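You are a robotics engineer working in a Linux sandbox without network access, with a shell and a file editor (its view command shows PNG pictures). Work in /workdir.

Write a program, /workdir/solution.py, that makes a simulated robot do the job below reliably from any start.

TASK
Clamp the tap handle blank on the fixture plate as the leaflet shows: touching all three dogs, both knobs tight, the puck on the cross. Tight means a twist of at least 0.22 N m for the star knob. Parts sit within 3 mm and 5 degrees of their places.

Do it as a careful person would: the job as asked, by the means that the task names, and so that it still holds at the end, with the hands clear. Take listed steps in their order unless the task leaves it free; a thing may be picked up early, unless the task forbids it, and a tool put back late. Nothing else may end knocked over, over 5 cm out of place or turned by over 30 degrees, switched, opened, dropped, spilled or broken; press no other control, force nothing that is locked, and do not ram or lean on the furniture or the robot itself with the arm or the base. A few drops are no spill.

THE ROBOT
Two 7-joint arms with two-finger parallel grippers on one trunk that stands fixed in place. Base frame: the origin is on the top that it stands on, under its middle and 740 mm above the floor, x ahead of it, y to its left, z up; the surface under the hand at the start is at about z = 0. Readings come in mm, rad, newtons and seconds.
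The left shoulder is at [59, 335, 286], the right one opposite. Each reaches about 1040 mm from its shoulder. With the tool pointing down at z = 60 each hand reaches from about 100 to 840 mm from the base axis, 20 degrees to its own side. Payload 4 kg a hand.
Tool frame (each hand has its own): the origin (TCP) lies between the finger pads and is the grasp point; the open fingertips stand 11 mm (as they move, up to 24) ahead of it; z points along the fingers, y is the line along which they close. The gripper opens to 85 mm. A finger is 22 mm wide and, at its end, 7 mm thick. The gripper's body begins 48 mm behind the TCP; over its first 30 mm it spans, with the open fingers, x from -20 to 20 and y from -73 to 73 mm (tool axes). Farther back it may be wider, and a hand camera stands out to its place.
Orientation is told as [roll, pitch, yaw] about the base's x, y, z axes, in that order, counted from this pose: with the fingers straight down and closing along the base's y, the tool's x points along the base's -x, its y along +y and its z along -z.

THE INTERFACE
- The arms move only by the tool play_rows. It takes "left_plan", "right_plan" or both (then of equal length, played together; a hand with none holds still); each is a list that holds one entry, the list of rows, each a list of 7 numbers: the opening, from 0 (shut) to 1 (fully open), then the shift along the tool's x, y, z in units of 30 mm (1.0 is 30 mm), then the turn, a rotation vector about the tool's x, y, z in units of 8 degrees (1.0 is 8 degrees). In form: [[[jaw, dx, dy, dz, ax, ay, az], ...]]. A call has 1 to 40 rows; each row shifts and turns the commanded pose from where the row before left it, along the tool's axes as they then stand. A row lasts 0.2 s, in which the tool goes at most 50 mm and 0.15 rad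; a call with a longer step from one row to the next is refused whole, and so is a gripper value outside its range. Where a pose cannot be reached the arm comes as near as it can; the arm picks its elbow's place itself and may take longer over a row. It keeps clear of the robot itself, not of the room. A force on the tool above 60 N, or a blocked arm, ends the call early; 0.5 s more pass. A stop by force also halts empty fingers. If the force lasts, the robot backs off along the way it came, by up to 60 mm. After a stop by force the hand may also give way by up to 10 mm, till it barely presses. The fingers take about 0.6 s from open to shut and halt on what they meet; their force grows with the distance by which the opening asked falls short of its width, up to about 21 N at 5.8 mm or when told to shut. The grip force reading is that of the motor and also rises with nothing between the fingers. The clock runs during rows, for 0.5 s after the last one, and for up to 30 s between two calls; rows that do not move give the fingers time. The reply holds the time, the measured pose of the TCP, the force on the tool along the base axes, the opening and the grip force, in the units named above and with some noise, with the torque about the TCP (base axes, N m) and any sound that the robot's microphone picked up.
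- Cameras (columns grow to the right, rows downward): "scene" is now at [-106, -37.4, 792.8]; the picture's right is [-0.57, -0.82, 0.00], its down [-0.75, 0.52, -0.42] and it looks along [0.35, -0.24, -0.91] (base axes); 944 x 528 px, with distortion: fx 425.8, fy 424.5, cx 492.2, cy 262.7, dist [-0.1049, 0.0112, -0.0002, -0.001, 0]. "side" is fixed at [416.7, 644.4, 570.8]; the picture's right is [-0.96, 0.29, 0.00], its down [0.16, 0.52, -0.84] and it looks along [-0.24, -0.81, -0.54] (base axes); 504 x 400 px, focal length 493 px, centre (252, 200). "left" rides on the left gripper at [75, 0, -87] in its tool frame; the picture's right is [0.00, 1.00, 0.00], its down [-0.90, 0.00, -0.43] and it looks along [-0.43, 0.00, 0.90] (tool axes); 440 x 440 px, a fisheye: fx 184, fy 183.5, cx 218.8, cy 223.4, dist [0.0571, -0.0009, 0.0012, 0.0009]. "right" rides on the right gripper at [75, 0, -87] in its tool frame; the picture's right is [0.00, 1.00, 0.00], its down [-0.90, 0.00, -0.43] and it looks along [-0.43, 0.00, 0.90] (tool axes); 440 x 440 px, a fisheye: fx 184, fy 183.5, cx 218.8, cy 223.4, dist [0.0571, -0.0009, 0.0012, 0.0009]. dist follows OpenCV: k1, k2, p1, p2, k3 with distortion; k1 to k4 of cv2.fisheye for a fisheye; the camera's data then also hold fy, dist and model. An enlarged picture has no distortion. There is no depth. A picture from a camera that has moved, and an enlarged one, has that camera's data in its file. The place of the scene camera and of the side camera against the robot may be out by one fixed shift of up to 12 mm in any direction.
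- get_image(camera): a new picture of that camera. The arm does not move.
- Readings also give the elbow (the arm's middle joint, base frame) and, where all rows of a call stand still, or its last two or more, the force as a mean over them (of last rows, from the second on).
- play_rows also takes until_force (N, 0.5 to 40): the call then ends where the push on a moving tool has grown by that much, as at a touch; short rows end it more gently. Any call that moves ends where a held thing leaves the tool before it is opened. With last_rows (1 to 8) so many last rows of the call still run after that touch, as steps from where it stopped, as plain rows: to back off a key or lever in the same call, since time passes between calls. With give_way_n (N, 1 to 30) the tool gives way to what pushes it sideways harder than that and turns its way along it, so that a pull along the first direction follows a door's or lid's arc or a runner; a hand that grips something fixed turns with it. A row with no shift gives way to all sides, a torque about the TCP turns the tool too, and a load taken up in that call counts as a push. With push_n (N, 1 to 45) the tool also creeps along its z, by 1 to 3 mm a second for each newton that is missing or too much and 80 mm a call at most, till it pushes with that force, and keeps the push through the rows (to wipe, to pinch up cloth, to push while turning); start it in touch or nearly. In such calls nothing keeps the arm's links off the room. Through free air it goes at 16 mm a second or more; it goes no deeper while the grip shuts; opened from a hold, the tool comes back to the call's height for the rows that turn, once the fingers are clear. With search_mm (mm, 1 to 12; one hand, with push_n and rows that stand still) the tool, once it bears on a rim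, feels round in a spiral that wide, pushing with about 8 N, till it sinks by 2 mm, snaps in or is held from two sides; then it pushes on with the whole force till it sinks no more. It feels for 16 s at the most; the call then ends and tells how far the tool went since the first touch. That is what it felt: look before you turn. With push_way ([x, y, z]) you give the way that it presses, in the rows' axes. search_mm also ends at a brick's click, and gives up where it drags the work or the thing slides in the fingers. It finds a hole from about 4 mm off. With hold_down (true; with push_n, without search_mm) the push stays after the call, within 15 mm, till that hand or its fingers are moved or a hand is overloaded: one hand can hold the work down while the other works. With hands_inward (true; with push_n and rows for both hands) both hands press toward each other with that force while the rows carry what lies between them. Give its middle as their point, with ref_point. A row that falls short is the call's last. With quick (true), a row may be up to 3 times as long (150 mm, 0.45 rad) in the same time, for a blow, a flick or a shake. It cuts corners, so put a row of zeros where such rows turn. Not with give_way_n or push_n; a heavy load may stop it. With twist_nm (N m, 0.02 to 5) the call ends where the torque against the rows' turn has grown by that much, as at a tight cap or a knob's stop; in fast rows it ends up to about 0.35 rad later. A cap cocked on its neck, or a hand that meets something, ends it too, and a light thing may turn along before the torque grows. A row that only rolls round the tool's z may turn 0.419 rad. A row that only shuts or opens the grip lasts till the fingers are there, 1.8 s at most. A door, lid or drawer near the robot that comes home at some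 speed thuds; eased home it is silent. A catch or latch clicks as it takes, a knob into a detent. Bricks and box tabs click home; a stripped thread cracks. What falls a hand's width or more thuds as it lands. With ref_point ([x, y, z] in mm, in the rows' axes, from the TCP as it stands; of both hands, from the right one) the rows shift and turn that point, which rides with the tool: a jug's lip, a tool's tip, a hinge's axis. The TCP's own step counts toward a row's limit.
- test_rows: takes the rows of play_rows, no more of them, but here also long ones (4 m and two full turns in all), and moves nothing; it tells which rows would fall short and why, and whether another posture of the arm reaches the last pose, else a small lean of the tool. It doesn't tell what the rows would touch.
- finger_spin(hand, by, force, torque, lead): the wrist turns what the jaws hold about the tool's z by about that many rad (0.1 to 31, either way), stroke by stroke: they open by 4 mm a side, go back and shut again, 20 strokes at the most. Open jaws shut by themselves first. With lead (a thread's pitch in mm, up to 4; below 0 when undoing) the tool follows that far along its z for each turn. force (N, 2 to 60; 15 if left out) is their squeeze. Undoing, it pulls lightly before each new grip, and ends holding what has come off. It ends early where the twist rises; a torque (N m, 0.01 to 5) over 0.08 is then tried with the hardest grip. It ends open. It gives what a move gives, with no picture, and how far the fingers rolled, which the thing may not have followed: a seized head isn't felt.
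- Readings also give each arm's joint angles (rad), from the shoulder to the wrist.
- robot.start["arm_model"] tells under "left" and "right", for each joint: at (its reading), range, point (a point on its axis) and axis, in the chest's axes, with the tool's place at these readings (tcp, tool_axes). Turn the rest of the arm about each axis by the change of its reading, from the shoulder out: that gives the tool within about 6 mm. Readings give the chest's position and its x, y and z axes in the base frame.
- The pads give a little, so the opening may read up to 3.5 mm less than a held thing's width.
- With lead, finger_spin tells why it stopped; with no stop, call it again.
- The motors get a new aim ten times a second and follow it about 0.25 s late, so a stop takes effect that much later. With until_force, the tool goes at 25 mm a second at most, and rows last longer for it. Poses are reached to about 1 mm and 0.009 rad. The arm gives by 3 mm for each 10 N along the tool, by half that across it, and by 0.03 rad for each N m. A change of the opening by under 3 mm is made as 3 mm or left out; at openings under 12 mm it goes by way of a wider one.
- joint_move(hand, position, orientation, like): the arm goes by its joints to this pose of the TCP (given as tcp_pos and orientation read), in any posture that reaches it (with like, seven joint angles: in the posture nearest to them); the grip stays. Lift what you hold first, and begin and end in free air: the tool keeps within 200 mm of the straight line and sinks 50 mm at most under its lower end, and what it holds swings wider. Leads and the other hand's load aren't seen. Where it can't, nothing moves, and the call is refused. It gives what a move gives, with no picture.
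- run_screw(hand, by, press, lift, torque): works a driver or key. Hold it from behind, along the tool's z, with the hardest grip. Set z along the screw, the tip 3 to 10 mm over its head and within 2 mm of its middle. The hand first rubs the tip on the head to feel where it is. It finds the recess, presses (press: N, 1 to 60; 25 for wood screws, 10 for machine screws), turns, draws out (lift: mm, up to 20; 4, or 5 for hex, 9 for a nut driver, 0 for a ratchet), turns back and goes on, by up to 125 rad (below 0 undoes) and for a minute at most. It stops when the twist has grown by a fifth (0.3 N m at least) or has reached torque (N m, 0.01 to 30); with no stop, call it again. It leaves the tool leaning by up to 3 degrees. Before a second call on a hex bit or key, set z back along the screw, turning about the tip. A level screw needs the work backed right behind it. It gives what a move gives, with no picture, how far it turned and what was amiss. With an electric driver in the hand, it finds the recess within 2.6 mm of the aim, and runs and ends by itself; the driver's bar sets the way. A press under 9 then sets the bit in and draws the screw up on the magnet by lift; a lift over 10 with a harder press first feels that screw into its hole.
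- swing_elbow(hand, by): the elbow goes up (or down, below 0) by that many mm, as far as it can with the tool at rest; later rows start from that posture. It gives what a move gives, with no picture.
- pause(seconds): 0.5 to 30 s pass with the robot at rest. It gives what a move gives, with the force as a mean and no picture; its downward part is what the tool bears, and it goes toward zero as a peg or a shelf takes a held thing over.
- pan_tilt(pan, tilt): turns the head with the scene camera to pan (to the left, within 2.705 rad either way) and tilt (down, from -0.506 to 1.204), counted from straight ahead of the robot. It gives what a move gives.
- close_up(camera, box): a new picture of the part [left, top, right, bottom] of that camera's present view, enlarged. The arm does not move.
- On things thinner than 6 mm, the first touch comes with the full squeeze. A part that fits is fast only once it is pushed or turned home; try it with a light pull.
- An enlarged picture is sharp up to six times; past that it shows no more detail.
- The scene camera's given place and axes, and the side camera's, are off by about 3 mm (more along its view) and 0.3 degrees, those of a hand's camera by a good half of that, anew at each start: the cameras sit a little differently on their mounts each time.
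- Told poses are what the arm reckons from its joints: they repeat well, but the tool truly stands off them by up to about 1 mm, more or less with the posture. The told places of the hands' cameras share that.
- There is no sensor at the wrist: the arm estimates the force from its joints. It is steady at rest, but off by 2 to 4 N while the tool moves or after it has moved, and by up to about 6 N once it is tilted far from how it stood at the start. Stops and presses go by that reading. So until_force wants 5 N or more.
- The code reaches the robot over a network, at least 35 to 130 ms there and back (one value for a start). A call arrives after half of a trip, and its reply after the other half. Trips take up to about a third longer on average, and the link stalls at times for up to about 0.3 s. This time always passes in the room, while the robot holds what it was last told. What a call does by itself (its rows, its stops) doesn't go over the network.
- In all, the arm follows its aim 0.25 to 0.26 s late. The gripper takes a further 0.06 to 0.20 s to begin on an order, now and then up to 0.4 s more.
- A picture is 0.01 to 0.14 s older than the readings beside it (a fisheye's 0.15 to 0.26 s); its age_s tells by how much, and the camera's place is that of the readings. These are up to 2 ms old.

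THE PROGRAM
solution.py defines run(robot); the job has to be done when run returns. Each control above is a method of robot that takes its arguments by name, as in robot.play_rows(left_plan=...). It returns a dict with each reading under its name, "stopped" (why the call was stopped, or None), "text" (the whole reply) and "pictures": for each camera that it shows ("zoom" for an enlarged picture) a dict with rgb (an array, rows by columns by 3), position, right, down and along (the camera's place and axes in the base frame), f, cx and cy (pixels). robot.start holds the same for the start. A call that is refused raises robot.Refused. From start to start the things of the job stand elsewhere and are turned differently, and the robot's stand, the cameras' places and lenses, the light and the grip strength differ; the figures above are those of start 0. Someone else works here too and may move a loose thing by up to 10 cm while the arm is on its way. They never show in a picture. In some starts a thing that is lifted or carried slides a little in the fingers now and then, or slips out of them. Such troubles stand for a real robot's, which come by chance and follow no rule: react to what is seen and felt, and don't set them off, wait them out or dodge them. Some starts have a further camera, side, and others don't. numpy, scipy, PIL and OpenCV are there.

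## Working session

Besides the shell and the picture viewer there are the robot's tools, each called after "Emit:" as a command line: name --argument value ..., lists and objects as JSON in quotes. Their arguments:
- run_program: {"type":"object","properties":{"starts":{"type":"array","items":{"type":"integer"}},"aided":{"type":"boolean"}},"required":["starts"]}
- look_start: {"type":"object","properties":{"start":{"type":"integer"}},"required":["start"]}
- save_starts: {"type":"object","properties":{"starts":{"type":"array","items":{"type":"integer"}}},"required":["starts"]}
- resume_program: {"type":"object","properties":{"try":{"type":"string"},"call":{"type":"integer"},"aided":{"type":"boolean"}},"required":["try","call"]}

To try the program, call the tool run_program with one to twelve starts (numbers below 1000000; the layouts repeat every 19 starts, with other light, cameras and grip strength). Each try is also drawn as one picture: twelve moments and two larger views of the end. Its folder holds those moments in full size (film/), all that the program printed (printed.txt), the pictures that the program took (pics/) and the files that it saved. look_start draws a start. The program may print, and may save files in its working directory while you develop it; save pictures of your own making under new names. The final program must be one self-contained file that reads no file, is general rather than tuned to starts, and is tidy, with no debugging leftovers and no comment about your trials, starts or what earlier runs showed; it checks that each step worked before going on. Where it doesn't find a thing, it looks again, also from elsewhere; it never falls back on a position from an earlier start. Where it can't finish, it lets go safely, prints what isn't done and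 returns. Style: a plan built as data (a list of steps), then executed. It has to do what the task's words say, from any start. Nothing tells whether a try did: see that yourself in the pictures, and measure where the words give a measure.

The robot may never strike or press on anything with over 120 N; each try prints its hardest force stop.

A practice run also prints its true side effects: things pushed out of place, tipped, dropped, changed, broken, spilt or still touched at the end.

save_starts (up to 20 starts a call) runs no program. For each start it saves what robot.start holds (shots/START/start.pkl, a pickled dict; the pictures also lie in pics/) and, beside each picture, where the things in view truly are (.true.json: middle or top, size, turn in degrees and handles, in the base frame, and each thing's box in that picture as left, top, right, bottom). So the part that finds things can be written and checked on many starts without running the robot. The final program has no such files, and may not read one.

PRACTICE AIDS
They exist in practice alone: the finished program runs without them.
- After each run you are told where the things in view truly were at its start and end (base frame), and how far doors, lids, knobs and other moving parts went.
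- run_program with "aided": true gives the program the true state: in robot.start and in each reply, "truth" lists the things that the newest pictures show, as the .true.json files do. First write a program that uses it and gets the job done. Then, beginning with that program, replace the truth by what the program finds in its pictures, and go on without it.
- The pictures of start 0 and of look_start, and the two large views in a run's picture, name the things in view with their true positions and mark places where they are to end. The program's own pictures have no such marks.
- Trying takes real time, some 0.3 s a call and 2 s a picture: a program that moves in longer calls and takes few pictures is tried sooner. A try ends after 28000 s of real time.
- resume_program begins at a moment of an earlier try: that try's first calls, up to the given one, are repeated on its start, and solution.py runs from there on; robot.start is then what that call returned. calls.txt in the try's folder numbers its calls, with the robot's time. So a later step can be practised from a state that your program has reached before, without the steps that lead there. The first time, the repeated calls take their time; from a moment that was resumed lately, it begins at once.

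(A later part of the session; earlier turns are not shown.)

```bash
cd /workdir; cat src/p6*.py src/p7*.py
```

```text
# ---------------------------------------------------------------- choosing how to hold a thing

FINGER_ROOM = 9.0  # how much wider than a thing the fingers are opened
EASED = shift(z=2.5)  # coming close to what lies below costs less than coming close to what stands beside


@dataclass
class Grips:
    """Ways to hold a kind of thing at one width: tool poses in its frame, with a cost for holding it poorly."""
    width: float
    tools: np.ndarray
    costs: np.ndarray
    exact: bool = True  # whether the thing keeps its pose as the fingers shut


def rate_grips(width, centre, spots, axes, aside, depth):
    """Grips with the tips `depth` past the centre, and which of the spots around the centre their pads bear on."""
    tip = fingertip(width)
    tools = shift(*centre) @ axes @ DOWN @ shift(-aside, 0, depth - tip)
    local = carry(inverse(tools), centre + spots)
    on_pad = (np.abs(local[..., 0]) < 11) & (local[..., 2] < tip)
    contact = on_pad.sum(1) / on_pad.sum(1).max()
    lever = norm(on_pad @ spots) / np.maximum(on_pad.sum(1), 1)
    return tools, np.where(contact > 0.3, 5 * (1 - contact) ** 2 + lever / 6 + np.abs(aside) / 12, np.inf), on_pad


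@functools.cache
def grips_across(kind, max_pitch=180, by_pin=False):
    """Grips that close across a round thing's body, or its pin, pitched from its own upright by up to max_pitch."""
    solid = SOLIDS[kind][by_pin]
    width, height = 2 * solid.half_x if by_pin else WIDTHS[kind], solid.high - solid.low
    pitch, aside, depth = grid(range(-165, 181, 15), range(-9, 10, 3), np.arange(-4.5, 16, 2.5))
    x, z = grid([-8.3, 8.3] if solid.lobe_depth else [0], np.arange(0.5 - height / 2, height / 2))
    tools, costs, on_pad = rate_grips(width, (solid.low + height / 2) * Z, np.c_[x, 0 * x, z], turn(Y, pitch), aside, depth)
    usable = np.isfinite(costs) & (np.abs(pitch) <= max_pitch)
    if solid.lobe_depth:
        usable &= (on_pad.reshape(len(tools), 2, -1).sum(2).min(1) >= 3) & (depth < 9)
    if by_pin:
        balls = gripper_balls(width)
        usable &= (solid_distance(SOLIDS[kind][0], carry(tools, balls[:, :3])) - balls[:, 3]).min(1) > 1.5
    return Grips(width, tools[usable], (costs + np.abs(pitch) / 60 + 5 * by_pin)[usable])


@functools.cache
def grips_from_above(kind, roll=0):
    """Grips across the middle of a long part that lies rolled about its length by a multiple of 90 degrees."""
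    solid = SOLIDS[kind][0]
    width, height = np.roll([2 * solid.half_y, solid.high], roll // 90)
    pitches, asides = ((-56, -48, 48, 56), range(-9, 10, 3)) if roll == 180 else (range(-40, 41, 8), [0])
    pitch, aside, depth, flip = grid(pitches, asides, np.arange(-6, 11, 1.0), range(0, SYMMETRY[kind], 180))
    x, z = grid(range(-10, 11, 2), np.arange(0.5 - height / 2, height / 2))
    tools, costs, _ = rate_grips(width, np.zeros(3), np.c_[x, 0 * x, z], turn(Y, pitch) @ turn(Z, flip), aside, depth)
    usable = np.isfinite(costs) & (lowest(tools, gripper_balls(width)) > 1.5 - height / 2)
    tools = shift(solid.x, 0, solid.high / 2) @ turn(X, -float(roll)) @ tools
    return Grips(width, tools[usable], (costs + np.abs(pitch) / 60)[usable])


@functools.cache
def grips_endwise(kind, skew=0):
    """Grips that close on the two ends of a round thing, or askew to its axis."""
    aside, depth, flip = grid(range(-9, 10, 3), np.arange(2, 11, 2.0), [0, 180])
    axes = turn(X, 90.0) @ turn(Z, float(skew))
    rims = rim_points(kind) @ axes[:3, :3]
    low, high = rims.min(0), rims.max(0)
    width, centre = (high - low)[1], axes[:3, :3] @ (low + high) / 2
    spots = carry(axes @ turn(X, 90.0), circle(7, 0, 0, 0))
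    tools, costs, _ = rate_grips(width, centre, spots, axes @ turn(Z, flip), aside, depth)
    spins, usable = grid(np.arange(0, 15, 15 if skew else 2.5), np.flatnonzero(np.isfinite(costs)))
    return Grips(width, turn(Z, spins) @ tools[usable], costs[usable] + (8 if skew else 3), exact=not skew)


def grips_at(point, facing, width=0, opening=0):
    """Ways to have the fingertips at a point of the plate, with upright sides that face a heading.

    These sides are the pads if the fingers are to shut to a width, else the edges of the shut fingers.
    """
    lean, flip = grid(range(-30, 31, 15), (0, 180))
    axes = turn(Z, facing) @ turn(X, lean) @ turn(Z, flip + 90 * (width > 0)) @ DOWN @ shift(z=-fingertip(width))
    return Grips(opening, shift(*point) @ shift(z=-lowest(axes, gripper_balls(width)[:8])) @ axes, np.abs(lean) / 15)


def plain_grips(kind):
    return grips_across(kind) if is_round(kind) else grips_from_above(kind)


def all_grips(kind, last_resort):
    """The families of grips by which a thing can at least be moved elsewhere: the sound ones, or the poor ones."""
    sound, poor = [plain_grips(kind)], []
    if kind == 'bar':
        sound += [grips_from_above(kind, roll) for roll in (90, -90, 180)]
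    if is_round(kind):
        sound.append(grips_endwise(kind))
        poor += [grips_endwise(kind, skew) for skew in range(-75, 76, 15) if skew]
    if kind in ('dog', 'knob', 'post'):
        (poor if kind == 'post' else sound).append(grips_across(kind, by_pin=True))
    return poor if last_resort else sound


def alike(kind, pose):
    """The poses of a thing that can't be told from the given one; for a round thing one has a level y."""
    if SYMMETRY[kind] < 60 and tilt(pose) > 1:
        pose = pose @ turn(Z, np.degrees(np.arctan2(pose[2, 1], pose[2, 0])))
    return pose @ turn(Z, np.arange(0, 360, SYMMETRY[kind]))


def backed_off(tools, balls):
    """The poses from which hands come in along their fingers."""
    return tools @ shift(z=-np.maximum(65, (HIGH - lowest(tools, balls)) / np.maximum(-tools[..., 2, 2], 0.4)))


def cost_of_room(room):
    return np.where(room > 1.5, 0.2 * np.maximum(0, 6 - room) ** 2, np.inf)


class Options:
    """What it costs to have the hand at a thing, for each grip (rows) and each of its like poses (columns)."""

    def __init__(self, arm, thing, pose, grips, opening, roll):
        self.arm, self.thing, self.poses = arm, thing, alike(thing.kind, pose)
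        self.open, self.shut = gripper_balls(opening), gripper_balls(grips.width)
        self.rolls = turn(Z, np.arange(30, roll + 1, 30.0))
        self.tools = self.poses @ grips.tools[:, None]
        lean = angle(self.tools[..., :3, 2], -Z)
        usable = (lean < 63) & (lowest(self.tools, self.shut[:8]) > 1.5)
        self.plain, self.cost = np.full((2, *lean.shape), np.inf)
        self.checked = np.zeros(lean.shape, bool)
        if usable.any():
            self.plain[usable] = (lean[usable] / 25) ** 2 + 0.3 * arm.effort(self.tools[usable])
        for failure in arm.failures:
            distance, degrees = apart(self.tools, failure)
            self.plain += (distance < 120) * (4 * (degrees < 25) + 3 * (degrees < 8))
        for pose in arm.out_of_reach:
            distance, degrees = apart(self.tools, pose)
            self.plain[(distance < 20) & (degrees < 8)] = np.inf
        usable = np.isfinite(self.plain)
        if usable.any():
            room = arm.clearance(np.array([np.eye(4), EASED])[:, None] @ self.tools[usable], self.shut[:8], [thing])
            self.cost[usable] = np.where(room[0] > 1.5, self.plain[usable] + cost_of_room(room[1]), np.inf)

    def check(self, rows):
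        """Brings the cost of the best option of each of these grips up to date with the whole way in and out."""
        columns = self.cost[rows].argmin(1)
        fresh = ~self.checked[rows, columns]
        if not fresh.any():
            return
        index = rows[fresh], columns[fresh]
        tools = EASED @ self.tools[index][:, None]
        hover, rolled = backed_off(tools, self.open), tools @ self.rolls
        empty = np.concatenate([tools @ shift(z=-np.array([0, 8, 20, 40])), rolled], 1)
        loaded = shift(z=np.array([0, 15, 40, 90])) @ tools
        stations = np.concatenate([tools, hover, loaded[:, -1:], rolled], 1)
        room = np.min([self.arm.clearance(empty, self.open, [self.thing]).min(1),
                       self.arm.clearance(loaded, self.shut, [self.thing]).min(1),
                       self.arm.clearance(hover, self.open, [self.thing]).min(1) - 4,
                       self.arm.body_clearance(stations).min(1) * 0.35 + 2], 0)
        joints, reach = self.arm.posture(stations)
        free = (reach.min(1) > 0.04) & (self.arm.link_clearance(joints[:, :3]).min(1) > 5)
        self.cost[index] = np.where(free, self.plain[index] + cost_of_room(room), np.inf)
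        self.checked[index] = True

    def sure_cost(self):
        return np.where(self.checked, self.cost, np.inf)


@dataclass
class Move:
    """A way for an arm to take a thing and to set it at a target."""
    cost: float
    arm: Arm
    thing: Thing
    grips: Grips
    opening: float
    grip: np.ndarray  # the tool's pose in the thing's frame
    start: np.ndarray  # the thing's pose now, as this grip counts it
    target: np.ndarray


def plan_move(arm, thing, grips, target=None, room=FINGER_ROOM, roll=0):
    """The cheapest free way to hold a thing where it is and at the target, where the hand can then roll; or None."""
    poses = [pose for pose in (None if thing is arm.held else thing.pose, target) if pose is not None]
    ends = [Options(arm, thing, pose, grips, grips.width + room, roll * (pose is poses[-1])) for pose in poses]
    for _ in range(40):
        hoped = grips.costs + sum(end.cost.min(1) for end in ends)
        sure = grips.costs + sum(end.sure_cost().min(1) for end in ends)
        if sure.min() <= hoped.min() + 0.4:
            break
        for end in ends:
            end.check(np.argsort(hoped)[:min(30, np.isfinite(hoped).sum())])
    row = sure.argmin()
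    if np.isinf(sure[row]):
        return None
    start, target = (end.poses[end.sure_cost()[row].argmin()] for end in (ends[0], ends[-1]))
    return Move(sure[row], arm, thing, grips, grips.width + room, grips.tools[row], start, target)


def cheapest(moves, good_enough=5.0):
    """The first good move, else the cheapest; or None."""
    best = None
    for move in filter(None, moves):
        best = move if best is None or move.cost < best.cost else best
        if best.cost < good_enough:
            break
    return best


# ---------------------------------------------------------------- the robot as a whole

class Cell:
    """The robot, with what it knows of the table. One arm works at a time; the other rests at its side."""

    def __init__(self, robot):
        self.robot, self.reply = robot, robot.start
        self.world = World()
        self.arms = [Arm(self, side, robot.start) for side in ('left', 'right')]
        for arm in self.arms:
            arm.camera = Camera(self, arm.side, robot.start['pictures'][arm.side], arm)
        self.scene = Camera(self, 'scene', robot.start['pictures']['scene'])
        self.mast = Thing('mast', np.eye(4))
        self.trunk = [self.mast] + [arm.column for arm in self.arms]

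    def call(self, control, **arguments):
        self.reply = getattr(self.robot, control)(**arguments)

    def make_way_for(self, arm):
        """Brings the other arm, or both, to rest."""
        for other in self.arms:
            if other is not arm and not other.resting:
                other.travel(other.rest)

    def arms_for(self, point):
        """The arms, the handier one for a place first."""
        return sorted(self.arms, key=lambda arm: norm((point - arm.shoulder)[:2]) + 450 * arm.resting)

    def turn_head(self, pan):
        self.call('pan_tilt', pan=pan, tilt=1.2)
        self.scene.mount = picture_pose(self.robot.get_image(camera='scene')['pictures']['scene'])

    def view_from_elsewhere(self, arm, point, half_width, earlier=(), height=None, yaw=None, sides=range(0, 360, 30)):
        """Brings a hand's camera over the point, well away from the earlier views, and takes a picture."""
        self.make_way_for(arm)
        height = height or max(160 + 0.4 * half_width, 1.75 * half_width)
        yaws = np.r_[heading(arm.pose @ DOWN), np.arange(0, 360, 30.0)] if yaw is None else [yaw]
        slant, azimuth, yaws, lean, rise = grid([0.3, 0.5, 0.7], np.radians(sides), yaws, [0, 15, 30, -15], [0, 40, 110])
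        eyes = point + (height + rise)[:, None] * np.c_[slant * np.cos(azimuth), slant * np.sin(azimuth), 1 + 0 * slant]
        poses = frame(np.eye(3), eyes) @ turn(unit(np.cross(Z, point - arm.shoulder)), lean) @ turn(Z, yaws) @ DOWN
        poses = poses @ shift(*-origin(arm.camera.mount))
        off_axis = angle((poses @ arm.camera.mount)[:, :3, 2], point - eyes)
        cost = np.maximum(arm.effort(poses), apart(poses, arm.pose)[0] / 200)
        cost += 2 * slant ** 2 + np.abs(lean) / 30 + rise / 20 + np.where(off_axis < 35, (off_axis / 25) ** 2, np.inf)
        for view in earlier:
            cost[angle(eyes - point, view.eye - point) < 30] = np.inf
        balls = arm.balls()
        for index in np.argsort(cost)[:min(400, np.isfinite(cost).sum())]:
            sight = np.linspace(eyes[index], point, 20)[2:-4]
            in_the_way = norm(sight[:, None] - carry(poses[index], balls[:, :3])) - balls[:, 3]
            if (in_the_way.min(1) > np.linspace(3, 20, len(sight))).all() \
                    and arm.clearance(poses[index], balls, floor=HIGH - 18) > 18 \
                    and self.world.distance_to_things(sight, self.trunk).min() > 0:
                path = arm.route(poses[index])
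                if path:
                    arm.go(*path)
                    return arm.camera.look(point, half_width)
        return None


def close_half_width(kind):
    return max(50, EXTENT[kind] - 8)


class Scout:
    """Finds the things, and keeps the knowledge of them up to date."""

    def __init__(self, cell):
        self.cell, self.world = cell, cell.world
        self.unused_overview = None
        self.standard = 1.0  # lowered a little by each search that was in vain

    def overview(self, pan=-0.1):
        """With the arms out of the way: a wide view of the table, and sharper views of its parts."""
        self.cell.make_way_for(None)
        self.cell.turn_head(pan)
        wide = [self.cell.scene.look([330, -100, 0], 720)]
        sharp = [self.cell.scene.look([x, y, 15], 235) for x in (165, 385) for y in (220, -130, -480)]
        links = [link for arm in self.cell.arms for link in arm.at_rest]
        for view in wide + sharp:
            view.cover_things(self.cell.trunk + links + self.world.all('leaflet'))
        return wide, sharp

    def find_fixture(self, kind, wide, sharp):
        wide = [view.without(self.world.things) for view in wide]
        views, freedom, flips = (wide, SLIDING, [0]) if kind == 'leaflet' else (sharp, LEVEL, [0, 180])
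        rated = []
        for guess in sightings(kind, wide)[:3]:
            fit(guess, wide, SLIDING, off=10)
            for flip in flips:
                thing = fit(Thing(kind, guess.pose @ turn(Z, flip)), views, freedom, off=8)
                rated.append((support(thing, views)[0], thing))
        score, thing = best_of(rated)
        if score < CONFIRMED:
            raise Trouble(f'the {kind} was not found')
        return thing

    def survey(self, pan):
        """Finds the plate, the pin board and the leaflet, and trues the cameras on the plate."""
        self.world.things.clear()
        wide, sharp = self.overview(pan)
        for kind in FIXTURES:
            self.world.add(self.find_fixture(kind, wide, sharp))
        plate, scene = self.world.plate, self.cell.scene
        as_seen = plate.pose
        plate.pose = shift(z=-as_seen[2, 3]) @ as_seen
        for arm in self.cell.arms:
            views = self.calibration_views(arm, origin(plate.pose) + PLATE_TOP * Z)
            place = origin(plate.pose)[:2]
            plate.pose = search('plate', views, [turn(Z, heading(plate.pose))], place - 20, place + 20, [9], 2, 1)[0][1]
            calibrate(plate, views)
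            if support(plate, views)[0] < CONFIRMED:
                raise Trouble(f'the {arm.side} camera does not make out the plate')
        change = plate.pose @ inverse(as_seen)
        scene.correction = inverse(scene.mount) @ change @ scene.mount @ scene.correction
        calibrate(plate, sharp + views)
        for thing, views in zip(self.world.things[1:], (sharp, wide)):
            thing.pose = change @ thing.pose
            thing.pose[2, 3] = 0
            fit(thing, views, SLIDING, off=8)
        for view in wide + sharp:
            view.cover_things(self.world.all('leaflet'))
        self.unused_overview = wide, sharp

    def calibration_views(self, arm, point):
        facing = np.degrees(np.arctan2(*(arm.shoulder - point)[1::-1]))
        views = [self.cell.view_from_elsewhere(arm, point, 120, height=200, yaw=facing + yaw) for yaw in (-70, 0, 70)]
        if not any(views):
            raise Trouble(f'the {arm.side} camera finds no place to look at the plate from')
        return list(filter(None, views))

    def hand_view(self, point, half_width, **choices):
        """A view of a place by whichever hand can take it, in a list."""
        views = (self.cell.view_from_elsewhere(arm, point, half_width, **choices) for arm in self.cell.arms_for(point))
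        return list(itertools.islice(filter(None, views), 1))

    def searches(self):
        """Views to look for missing things in, from the likeliest places on: for large things and for small ones."""
        last_place = self.world.lost[-1].centre if self.world.lost else np.array([300.0, 0, 20])
        while self.world.lost:
            thing = self.world.lost.pop()
            if self.world.missing(thing.kind):
                views = self.hand_view(np.r_[thing.centre[:2], 20], min(220, 100 + EXTENT[thing.kind]))
                yield views, views
        (wide, sharp), self.unused_overview = self.unused_overview or self.overview(), None
        if any(self.world.missing(kind) for kind in PARTS if not is_round(kind)):
            wide = wide + self.hand_view(self.cell.arms[1].shoulder * [1, 1, 0] + [235, -150, 20], 220)
        yield wide, sharp
        places = np.stack(grid([170, 400], [-560, -310, -60, 190, 440], [20]), -1)
        for place in sorted(places, key=lambda place: norm(place - last_place)):
            views = self.hand_view(place, 160)
            yield views, views

    def take_stock(self):
        """Makes sure that the place of every part is known."""
        for thing in list(self.world.lost):
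            if self.world.missing(thing.kind) and self.inspect(thing, expected=True):
                self.world.lost.remove(thing)
        searches, inspected = self.searches(), []
        while any(map(self.world.missing, PARTS)):
            large, small = next(searches, (None, None))
            if large is None:
                self.standard *= 0.88
                raise Trouble('not found: ' + ', '.join(filter(self.world.missing, PARTS)))
            for kind in filter(self.world.missing, PARTS):
                views = [view.without(self.world.things) for view in (small if is_round(kind) else large)]
                guesses = [guess for guess in sightings(kind, views, self.world) if not self.is_taken(guess)]
                for guess in guesses[:self.world.missing(kind) + 2]:
                    if self.world.missing(kind) and not any(other.kind == kind and norm(other.centre - guess.centre) < 8 for other in inspected):
                        inspected.append(guess)
                        self.inspect(guess)
        self.world.lost.clear()
        self.standard = 1.0

    def is_taken(self, thing):
        """Whether a known part is where this one is thought to be."""
        return any(norm(thing.centre - other.centre) < 11 for other in self.world.things if other.kind in PARTS)

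    def inspect(self, guess, expected=False):
        """Looks at a place from two sides, and takes in the thing if it is there."""
        half_width, views = close_half_width(guess.kind), []
        for arm in self.cell.arms_for(guess.centre):
            while len(views) < 2 and (view := self.cell.view_from_elsewhere(arm, guess.centre, half_width, views)):
                views.append(view)
        if len(views) < 2:
            return None
        thing = fit(copy.copy(guess), views, LEVEL, self.world)
        score = support(thing, views, self.world)[0] * expected
        if score < CONVINCING:
            other_score, other = identify(guess, [view.without(self.world.things) for view in views], self.world)
            if other_score > max(1.2 * score, MISTAKABLE.get(guess.kind, CONFIRMED) * self.standard):
                thing = other
            elif score < 0.3:
                return None
        if self.is_taken(thing):
            return None
        if thing.bottom < 4 and self.world.distance_to_things(thing.centre * [1, 1, 0] + Z) > 0:
            sight = views[0].eye + views[1].eye - 2 * thing.centre
            thing.pose = shift(*-thing.bottom * sight / sight[2]) @ thing.pose  # it lies on the bare table
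        self.world.add(thing)
        for blank in self.world.all('blank'):
            if thing.kind == 'puck' and norm(thing.centre - blank.centre) < 30:
                seen = fit(copy.copy(blank), views, LEVEL, self.world.without(blank), off=3)
                thing.pose = blank.pose @ inverse(seen.pose) @ thing.pose
        return thing

    def follow_plate(self, view):
        """Corrects the place of the plate, and with it that of all that stands on it, if a view shows it well."""
        plate, others = self.world.plate, self.world.without(self.world.plate)
        fits = [fit(copy.copy(plate), [view], SLIDING, others, off) for off in (2, 8)]
        score, seen = best_of((support(seen, [view], others)[0], seen) for seen in fits)
        if score < 0.25 or angle(view.pose[:3, 2], -Z) > 55:
            return
        before, plate.pose = inverse(plate.pose), seen.pose
        for thing in others.things:
            if thing.kind in PARTS and solid_distance(SOLIDS['plate'][0], carry(before, thing.centre[None] * [1, 1, 0]) + Z) < 0:
                thing.pose = plate.pose @ before @ thing.pose

    def locate(self, thing, place):
        """Finds a flat part anew that lies near its place on the plate; tells how far off it is, in mm and degrees."""
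        views = self.hand_view(thing.centre, close_half_width(thing.kind))
        if views:
            self.follow_plate(views[0])
            place = self.world.plate.pose @ place
            centre, rests = Thing(thing.kind, place).centre, turn(Z, heading(place) + np.arange(-12, 13.0))
            thing.pose = search(thing.kind, views, rests, centre[:2] - 25, centre[:2] + 25, centre[2:], 1.5, 1)[0][1]
            if support(fit(thing, views, SLIDING, self.world), views, self.world)[0] > 0.2:
                return apart(thing.pose, place)
        self.world.forget(thing)
        raise Trouble(f'the {thing.kind} is not to be seen at its place')

    def gap(self, part, dog):
        """Measures in a close view along a long part's side how far it is from the top of a dog, which may lean."""
        x, y, _ = origin(inverse(part.pose) @ dog.pose)
        outward = np.sign(y) * Y if abs(x) < SOLIDS[part.kind][0].half_x else np.sign(x) * X
        along = heading(part.pose) + 90 * outward[0]
        views = self.hand_view(dog.centre - 14 * part.pose[:3, :3] @ outward, 42, sides=(along, along + 180))
        if not views:
            raise Trouble('there is no place to look at the dogs from')
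        seen = [fit(copy.copy(thing), views, SLIDING, self.world.without(thing)) for thing in (part, dog)]
        place = origin(inverse(seen[0].pose) @ seen[1].pose) * [1, 1, 0] + Z
        return solid_distance(SOLIDS[part.kind][0], place[None])[0] - WIDTHS['dog'] / 2

    def review(self, views, thing=None):
        """Forgets the parts that are missing from views, and corrects the place of the one that they are aimed at."""
        for part in [other for other in self.world.things if other.kind in PARTS]:
            others = self.world.without(part)
            if part is thing:
                fit(part, views, SLIDING, others)
            score, share = support(part, views, others)
            if share > 0.7 and score < 0.3:
                if part is thing or support(fit(copy.copy(part), views, SLIDING, others, off=3), views, others)[0] < 0.2:
                    self.world.forget(part)
```

```bash
cd /workdir; cat src/p8*.py
```

```text
# ---------------------------------------------------------------- the steps of the job

@dataclass(frozen=True, eq=False)
class Step:
    """What to do, with which kind of thing, and where: in the plate's frame, whose z = 0 is the table."""
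    action: str
    kind: str
    place: tuple = (0, 0, 0)
    heading: float = 0.0

    @property
    def pose(self):
        return shift(*self.place) @ turn(Z, self.heading)

    def __str__(self):
        return f'{self.action} the {self.kind} at {self.place[:2]}'


ENTRY = {'dog': 13.5, 'post': 13.5, 'bar': 20.0}  # how far a part slides into its hole or onto its stud
SHORT_OF_DOGS = shift(6, -4)  # where long parts are set down, to be pushed home afterwards
PLAY = {'strip': 25, 'blank': 25, 'puck': 1.8}  # how far from its place a part may be seen; 6 in a hole or on a stud
MAX_GAP = 0.5  # between the blank and a dog
FLUSH = PLATE_TOP + 3  # the height of fingertips that bear on both the strip and the blank
SHOVES = [((-125, 18), 0), ((24, -27.5), 90), ((125, 0), 180)]  # where on a long part, and toward which heading
STUD_TOP, THREAD_PITCH = 70.0, 1.25
SNUG_TWIST, FINAL_TWIST = 0.25, 0.4  # N m
PARKING_SPOTS = [(22.5, -42.5), (-22.5, -42.5), (0, -74), (0, -36), (22.5, -76), (-22.5, -76), (135, -42.5), (-135, -42.5)]
PARKING_RESTS = {  # pegs are laid down; a puck or knob that is let go of at a slant falls upright
    'dog': attitudes((90,), 45), 'post': attitudes((90,), 45), 'bar': turn(Z, np.array([0, 180, 90, 270.0])),
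    'puck': attitudes((0, 20, 38, 55, 90, 180), 90), 'knob': attitudes((0, 20, 38, 55, 90, 180), 90),
}
BAR_SLANTS = [  # a bar that has tumbled over is stood on one of its lower edges, from where it falls flat
    shift(*edge) @ turn(axis, degrees) @ shift(*-edge)
    for edge, axis, degrees in ((-12 * Y, X, 45.0), (12 * Y, X, -45.0), (-56 * X, Y, -74.0), (47 * X, Y, 74.0))
]


class Worker:
    """Carries the steps out. Whether a part is in its place is always judged by where it was last seen."""

    def __init__(self, cell, plan):
        self.cell, self.world, self.plan = cell, cell.world, plan
        self.scout = Scout(cell)
        self.finished = set()  # the steps whose result can't be told from a part's place
        self.tries = Counter()

    # the state of the job

    def place_of(self, step):
        return self.world.plate.pose @ step.pose

    def occupant(self, step):
        """The part that sits at a step's place, or None."""
        for thing in self.world.all(step.kind):
            x, y, z = origin(inverse(self.place_of(step)) @ thing.pose)
            askew = apart(alike(thing.kind, thing.pose), self.place_of(step))[1].min()
            if np.hypot(x, y) < PLAY.get(step.kind, 6) and -3.5 < z < (10.5 if step.kind == 'knob' else 3.5) \
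                    and tilt(thing.pose) < (8 if step.kind == 'dog' else 4) and (is_round(step.kind) or askew < 13):
                return thing
        return None

    def open_places(self, kind):
        return [step for step in self.plan if (step.action, step.kind) == ('put', kind) and not self.is_done(step)]

    def loose(self):
        placed = [self.occupant(step) for step in self.plan if step.action == 'put']
        return [thing for thing in self.world.things if thing.kind in PARTS and thing not in placed]

    def is_done(self, step):
        return self.occupant(step) is not None if step.action == 'put' else step in self.finished

    def gaps(self, step):
        """How far the blank is from each of the three dogs."""
        dog_steps = [other for other in self.plan if other.kind == 'dog']
        for dog_step in dog_steps:
            self.occupant(dog_step).pose = self.place_of(dog_step)
        return np.array([self.scout.gap(self.occupant(step), self.occupant(dog_step)) for dog_step in dog_steps])

    # handling

    def approach(self, move):
        """Brings the fingers down at a thing, after a last look at it; tells the pose that they are meant to have."""
        arm, thing = move.arm, move.thing
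        grip = inverse(thing.pose) @ move.start @ move.grip
        self.cell.make_way_for(arm)
        arm.opening = move.opening
        arm.travel(backed_off(thing.pose @ grip, arm.balls()))
        if thing is self.world.plate:
            self.scout.follow_plate(arm.camera.look(origin(thing.pose @ grip), 110))
        else:
            self.last_look(arm.camera, thing)
        goal = thing.pose @ grip
        if not arm.can_follow(goal, shift(z=HIGH) @ goal):
            arm.out_of_reach.append(goal)
            arm.fail(goal, f'the {arm.side} hand cannot get at the {thing.kind} this way')
        if arm.feel(goal @ shift(z=-25)) > 4 or arm.feel(goal) > 3:
            if thing.kind in PARTS:
                self.world.forget(thing)
            arm.fail(goal, f'the fingers met something on their way to the {thing.kind}')
        return goal

    def last_look(self, camera, thing):
        before, along = thing.centre, thing.pose[:3, 0]
        toward_end = np.sign((origin(camera.pose) - before) @ along) * max(0, SOLIDS[thing.kind][0].half_x - 60)
        view = camera.look(before + toward_end * along, close_half_width(thing.kind) - abs(toward_end) / 2)
        self.scout.review([view], thing)
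        if self.world.lost or norm(thing.centre - before) > 3.5:
            raise Trouble(f'something has moved at the {thing.kind}')

    def reach(self, grips):
        """Brings the fingers of a hand down at a point of the plate; tells the arm and the pose it is meant to have."""
        plate = self.world.plate
        move = cheapest(plan_move(arm, plate, grips, room=0) for arm in self.cell.arms_for(origin(plate.pose @ grips.tools[0])))
        if move is None:
            raise Trouble('there is no room for the fingers on the plate')
        return move.arm, self.approach(move)

    def shove(self, step, spot, facing):
        """Pushes the strip and what lies on it with the edge of the shut fingers, to a little past their place."""
        thing, place, way = self.occupant(step), self.place_of(step), turn(Z, facing)[:3, 0]
        off = origin(inverse(place) @ thing.pose @ shift(*spot) - shift(*spot))
        stroke = 7 + max(0, -off @ way)
        start = np.r_[np.add(step.place[:2], spot), FLUSH] - (11 + stroke) * way
        arm, pose = self.reach(grips_at(start, facing))
        arm.feel(shift(*(stroke + 2) * place[:3, :3] @ way) @ pose, force=8)
        thing.pose = place @ shift(*(off - (off @ way) * way))
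        arm.go(pose)
        self.withdraw(arm)

    def pinch(self, point, facing, width):
        """Shuts the fingers at a point of the plate and opens them again, which squares what lies between them."""
        arm, pose = self.reach(grips_at(point, facing, width, width + 22))
        arm.settle(pose)
        arm.set_opening(0)
        squared = abs(arm.width - width) < 4
        arm.set_opening(width + 12)
        self.withdraw(arm)
        if not squared:
            raise Trouble('the fingers did not close on what they were to square')

    def shut_on(self, move):
        arm = move.arm
        arm.set_opening(0)
        if not (move.grips.width - 4.5 if move.grips.exact else 6) < arm.width < move.grips.width + 4.5:
            arm.fail(arm.pose, f'the fingers closed to {arm.width:.0f} mm, which is not the width of the {move.thing.kind}')

    def pick(self, move):
        arm, thing = move.arm, move.thing
        start = inverse(thing.pose) @ move.start
        self.approach(move)
        x, _, z = origin(inverse(arm.pose) @ thing.pose @ start) - origin(inverse(move.grip))
        self.world.forget(thing)
        self.shut_on(move)
        self.world.lost.remove(thing)
        self.finished -= {step for step in self.finished if (step.action, step.kind) == ('snug', thing.kind)}
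        arm.held, arm.hold, arm.held_width = thing, shift(x, 0, z) @ inverse(move.grip), move.grips.width
        if arm.feel(shift(z=15) @ arm.pose, force=12) > 5:
            arm.give_up_load()
            arm.fail(arm.pose, f'the {thing.kind} is stuck')
        arm.go(shift(z=max(15, HIGH - lowest(arm.pose, arm.balls()))) @ arm.pose)

    def check_hold(self, arm):
        """Looks whether the load has slid or turned in the fingers."""
        kind, tool = arm.held.kind, arm.pose
        resting = Thing(kind, tool @ arm.hold)
        point = origin(tool @ shift(x=100, z=15)) if kind in ('strip', 'blank') else resting.centre
        views = [arm.camera.look(point, min(70, EXTENT[kind] + 5))]
        freedom = np.zeros((4, 6))
        freedom[:3, :3], freedom[3, 3:] = tool[:3, :3].T, tool[:3, 1]
        rated = []
        for drop, swing, turns in [(0, 0, False), *itertools.product((0, 4, 8), (0, -12, 12), [True])]:
            pose = shift(z=-drop) @ tool @ shift(z=15) @ turn(Y, swing) @ shift(z=-15) @ arm.hold
            thing = fit(Thing(kind, pose), views, freedom[:3 + turns])
            rated.append((support(thing, views)[0] * (1 if turns else 1.2), thing))
        score, thing = best_of(rated)
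        aside = (thing.centre - resting.centre) @ tool[:3, 1]
        hold = shift(y=-aside) @ inverse(tool) @ thing.pose
        distance, degrees = apart(hold, arm.hold)
        if score > 0.3 and (distance > 4 or degrees > 3):
            arm.hold = hold

    def aim(self, arm, target, entry=0):
        """Carries the load to right above the target; tells the tool's pose that brings it there."""
        plate, balls = self.world.plate, arm.balls()
        on_plate = inverse(plate.pose) @ target
        goal = target @ inverse(arm.hold)
        arm.travel(shift(z=max(entry + 15, HIGH - lowest(goal, balls))) @ goal)
        self.check_hold(arm)
        view = arm.camera.look(origin(target), 110)
        view.cover_things([Thing(arm.held.kind, arm.pose @ arm.hold)])
        self.scout.follow_plate(view)
        goal = plate.pose @ on_plate @ inverse(arm.hold)
        arm.go(shift(z=origin(arm.pose - goal)[2]) @ goal)
        return goal

    def lower(self, arm, target, entry=0):
        """Carries the load over the target and lowers it; tells how far above the target it came to rest."""
        goal = self.aim(arm, target, entry)
        if arm.feel(shift(z=entry + 6) @ goal) < 4:
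            arm.go(shift(z=entry + 4) @ goal)
            arm.feel(goal, beyond=-4 * Z, force=6)
        return origin(arm.pose - goal)[2]

    def feel_for_hole(self, arm):
        """Presses down and feels round till the load sinks; tells how far it sank."""
        before = arm.pose
        arm.play([arm.row()] * 3, push_n=10, search_mm=4, push_way=arm.own_axes(-Z))
        return origin(before - arm.pose)[2]

    def start_thread(self, arm):
        """Turns a knob on by a good quarter and pulls at it; tells whether its stud holds it."""
        arm.roll(100, THREAD_PITCH)
        turned = arm.pose
        arm.play(arm.rows([shift(z=6) @ turned], step=2) + [arm.row()], until_force=9)
        if origin(arm.pose - turned)[2] < 2.5:
            return True
        arm.feel(turned, force=6)
        arm.roll(-100, THREAD_PITCH)
        return False

    def seat(self, arm, target):
        """Brings the load to where it can be let go of at the target; tells whether it got there."""
        entry = ENTRY.get(arm.held.kind, 0)
        left = self.lower(arm, target, entry)
        if arm.held.kind == 'knob':
            return left < 8 and (self.start_thread(arm) or self.feel_for_hole(arm) < 6 and self.start_thread(arm))
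        if entry and 3 < left < entry + 5:
            left -= self.feel_for_hole(arm)
        return left < max(4, entry - 6)

    def release(self, arm):
        """Lets go of the load, draws the hand back and looks at where the thing has come to lie."""
        thing = arm.give_up_load()
        arm.set_opening(arm.held_width + FINGER_ROOM)
        self.withdraw(arm)
        if self.scout.inspect(levelled(thing) if tilt(thing.pose) < 10 else thing, expected=tilt(thing.pose) < 10):
            self.world.lost.remove(thing)

    def withdraw(self, arm):
        """Draws a hand back along its fingers, and away from the robot's body if that bars the way."""
        if lowest(arm.pose, arm.balls()) < HIGH - 5:
            path = np.array([arm.pose @ shift(z=-20), backed_off(arm.pose, arm.balls())])
            if arm.body_clearance(path).min() < 15 and not arm.can_follow(*path):
                away = min((origin(arm.pose - part.pose) * [1, 1, 0] for part in self.cell.trunk), key=norm)
                path = shift(*np.outer(unit(away), [6, 30])) @ path
            arm.go(*path)

    def target_of(self, step):
        """Where a step's part is set down."""
        if step.kind == 'knob':
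            return shift(z=STUD_TOP - 1 - step.place[2]) @ self.place_of(step)
        return self.place_of(step) @ SHORT_OF_DOGS if step.kind in ('strip', 'blank') else self.place_of(step)

    def direct_move(self, thing, step):
        """A move that brings a part straight to its place; a knob is held upright, so that it can be turned."""
        grips, roll = (grips_across('knob', 0), 120) if thing.kind == 'knob' else (plain_grips(thing.kind), 0)
        target = self.target_of(step)
        arms = self.cell.arms_for((thing.centre + origin(target)) / 2)
        return cheapest(plan_move(arm, thing, grips, target, roll=roll) for arm in arms)

    def is_free(self, kind, pose, things, room):
        balls = carry_balls(pose, balls_of(kind))
        return (World(things).distance_to_things(balls[:, :3]) - balls[:, 3]).min() > room

    def parking_poses(self, thing):
        """Poses in which a part can be left on spots of the plate that are free and stay so, the best first."""
        others = [other for other in self.world.things if other is not thing and other is not self.world.plate]
        others += [Thing(kind, self.target_of(step)) for kind in PARTS if kind != thing.kind for step in self.open_places(kind)]
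        for rest in PARKING_RESTS.get(thing.kind, ()):
            rest = rest @ shift(*-Thing(thing.kind, np.eye(4)).centre)
            rest = shift(z=PLATE_TOP - Thing(thing.kind, rest).bottom) @ rest
            poses = (self.world.plate.pose @ shift(*spot) @ rest for spot in PARKING_SPOTS)
            yield from itertools.islice((pose for pose in poses if self.is_free(thing.kind, pose, others, 12)), 2)

    def parking_move(self, thing, last_resort):
        """A move that leaves a part where it is easier to take for its own step; or None."""
        step = self.open_places(thing.kind)[0]
        takes = sorted(((move.cost, arm, grips) for arm in self.cell.arms for grips in all_grips(thing.kind, last_resort)
                        if (move := plan_move(arm, thing, grips))), key=lambda take: take[0])
        slants = BAR_SLANTS if thing.kind == 'bar' and tilt(thing.pose) > 60 else [np.eye(4)]
        fallback = None
        for pose in self.parking_poses(thing) if takes else ():
            onward = self.direct_move(Thing(thing.kind, pose), step) if tilt(pose) < 1 or thing.kind in ENTRY else True
            if onward or fallback is None:
                moves = (plan_move(arm, thing, grips, pose @ slant) for _, arm, grips in takes for slant in slants)
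                move = cheapest(moves, takes[0][0] + 5)
                if move and onward:
                    return move
                fallback = fallback or move
        return fallback

    def choose(self, things, step):
        """The move for a step; of the last two parts of a kind it leaves one that can be brought to the other place."""
        moves = (self.direct_move(thing, step) for thing in sorted(things, key=lambda thing: round(tilt(thing.pose) / 20)))
        if len(things) == 2 and step.kind in ('bar', 'knob'):
            moves = list(moves)
            for move in filter(None, moves):
                other = things[things[0] is move.thing]
                move.cost += 10 * (self.direct_move(other, self.open_places(step.kind)[1]) is None)
        return cheapest(moves)

    def park_one(self, things):
        """Moves the first of these things that can be moved to a parking spot."""
        move = next(filter(None, (self.parking_move(thing, last) for last in (False, True) for thing in things)), None)
        if move is None:
            self.world.forget(things[0])
            raise Trouble(f'there is no way to take the {things[0].kind}')
        self.pick(move)
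        self.lower(move.arm, move.target)
        self.release(move.arm)

    # actions

    def survey(self, step):
        self.scout.survey(pan=(-0.1, 0.15, -0.35)[self.tries[step] % 3])
        self.finished.add(step)

    def put(self, step):
        loose = self.loose()
        things = [thing for thing in loose if thing.kind == step.kind]
        in_the_way = [thing for thing in loose if thing not in things
                      and not self.is_free(step.kind, self.target_of(step), [thing], 5)]
        if in_the_way:
            return self.park_one(in_the_way)
        move = self.choose(things, step)
        if move is None:
            near = [other for other in loose if min(norm(other.centre - thing.centre) for thing in things) < 70]
            return self.park_one(sorted(near, key=lambda thing: thing.kind != step.kind))
        arm = move.arm
        self.pick(move)
        for _ in range(3):
            if self.seat(arm, move.target):
                return self.release(arm)
            arm.go(shift(z=max(5, HIGH - lowest(arm.pose, arm.balls()))) @ arm.pose)
        arm.fail(arm.pose, f'the {step.kind} does not go into its place')

    def snug(self, step):
        """Looks whether a long part is at the dogs, and pushes it there if it is not.

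        The dogs sit loosely and would lean if the blank were pushed against them. The strip meets them at their feet,
        so the fingers always bear on both parts, and leave the blank flush with the strip.
        """
        leeway = 0.1 * self.tries[step]
        near = self.scout.locate(self.occupant(step), step.pose)[0] < 1.5 + 2 * leeway
        wide = near and step.kind == 'blank' and self.gaps(step) > MAX_GAP + leeway
        if near and not np.any(wide):
            return self.finished.add(step)
        for spot, facing in SHOVES if near and wide[0] and leeway else SHOVES[1:]:
            self.shove(step, spot, facing)
        self.pinch((22, step.place[1] + 1.2, FLUSH), 90, WIDTHS[step.kind])

    def square(self, step):
        """Looks whether a bar lies square to the blank, and turns it by its heel if it does not."""
        if self.scout.locate(self.occupant(step), step.pose)[1] < 2.5:
            return self.finished.add(step)
        self.pinch(origin(step.pose @ shift(-44, 0, 2)), 0, WIDTHS['bar'])

    def look_again(self, thing, expected):
        self.world.things.remove(thing)
        found = self.scout.inspect(Thing(thing.kind, expected), expected=True)
        if not found:
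            self.world.lost.append(thing)
        return found

    def reach_knob(self, step):
        """Brings the fingers down round a knob; tells the move and by how many degrees the hand can then roll."""
        knob = self.occupant(step)
        for stroke in (240, 180, 120, 60):
            if move := cheapest(plan_move(arm, knob, grips_across('knob', 0), room=13, roll=stroke)
                                for arm in self.cell.arms_for(knob.centre)):
                self.approach(move)
                return move, stroke
        raise Trouble('there is no room to turn the knob')

    def loosen(self, step):
        self.finished.discard(step)
        move, stroke = self.reach_knob(step)
        for _ in range(-(-180 // stroke)):
            move.arm.roll(stroke)
            self.shut_on(move)
            move.arm.roll(-stroke, THREAD_PITCH)
            move.arm.set_opening(move.opening)
        self.withdraw(move.arm)

    def tighten(self, step):
        """Screws a knob down, stroke by stroke, till it takes the twist."""
        move, stroke = self.reach_knob(step)
        arm, knob, tight = move.arm, move.thing, False
        first = heading(arm.pose)

        def turned():
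            return (first - heading(arm.pose) + 30) % 360 - 30

        for _ in range(12 * 360 // stroke):
            self.shut_on(move)
            if arm.roll(stroke - turned(), THREAD_PITCH, twist_nm=SNUG_TWIST):
                arm.set_opening(move.opening)
                self.shut_on(move)
                tight = 'torque' in (arm.roll(30, THREAD_PITCH, step=1.2, twist_nm=FINAL_TWIST) or '')
            arm.set_opening(move.opening)
            if tight:
                break
            arm.roll(-60 * ((turned() + 5) // 60))
        expected = shift(*origin(self.place_of(step))) @ turn(Z, heading(arm.pose @ inverse(move.grip)))
        self.withdraw(arm)
        knob = self.look_again(knob, expected)
        if not (tight and knob and abs(origin(knob.pose - expected)[2]) < 3):
            raise Trouble('the knob is not tight on its bar')
        self.finished.add(step)

    def verify(self, step):
        """Measures whether the clamped blank still touches the dogs; if not, the clamping is undone to be done over."""
        if (self.gaps(step) < 2 * MAX_GAP + 0.2 * self.tries[step]).all():
            return self.finished.add(step)
        self.finished -= {other for other in self.plan if other.action == 'square' or other.kind == 'blank'}
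        for other in self.plan:
            if other.action == 'tighten':
                self.loosen(other)

    def check(self, step):
        """Draws the hands clear and looks once more at all the parts."""
        self.scout.review(self.scout.overview()[1])
        if not self.world.lost:
            self.finished.add(step)

    def recover(self):
        """After trouble: sets down what is held, opens the fingers and draws the hands back."""
        for arm in self.cell.arms:
            if arm.held:
                self.put_aside(arm)
            elif arm.opening == 0:
                arm.set_opening(arm.width + FINGER_ROOM)
            self.withdraw(arm)

    def put_aside(self, arm):
        thing = arm.held
        if lowest(arm.pose, arm.balls()) > HIGH - 25:
            grips = Grips(arm.held_width, inverse(arm.hold)[None], np.zeros(1))
            poses = itertools.chain(self.parking_poses(thing), [thing.pose])
            move = next(filter(None, (plan_move(arm, thing, grips, pose) for pose in poses)), None)
            if move:
                self.lower(arm, move.target)
            else:
                arm.feel(shift(z=-lowest(arm.pose, arm.balls())) @ arm.pose)
        self.release(arm)
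```

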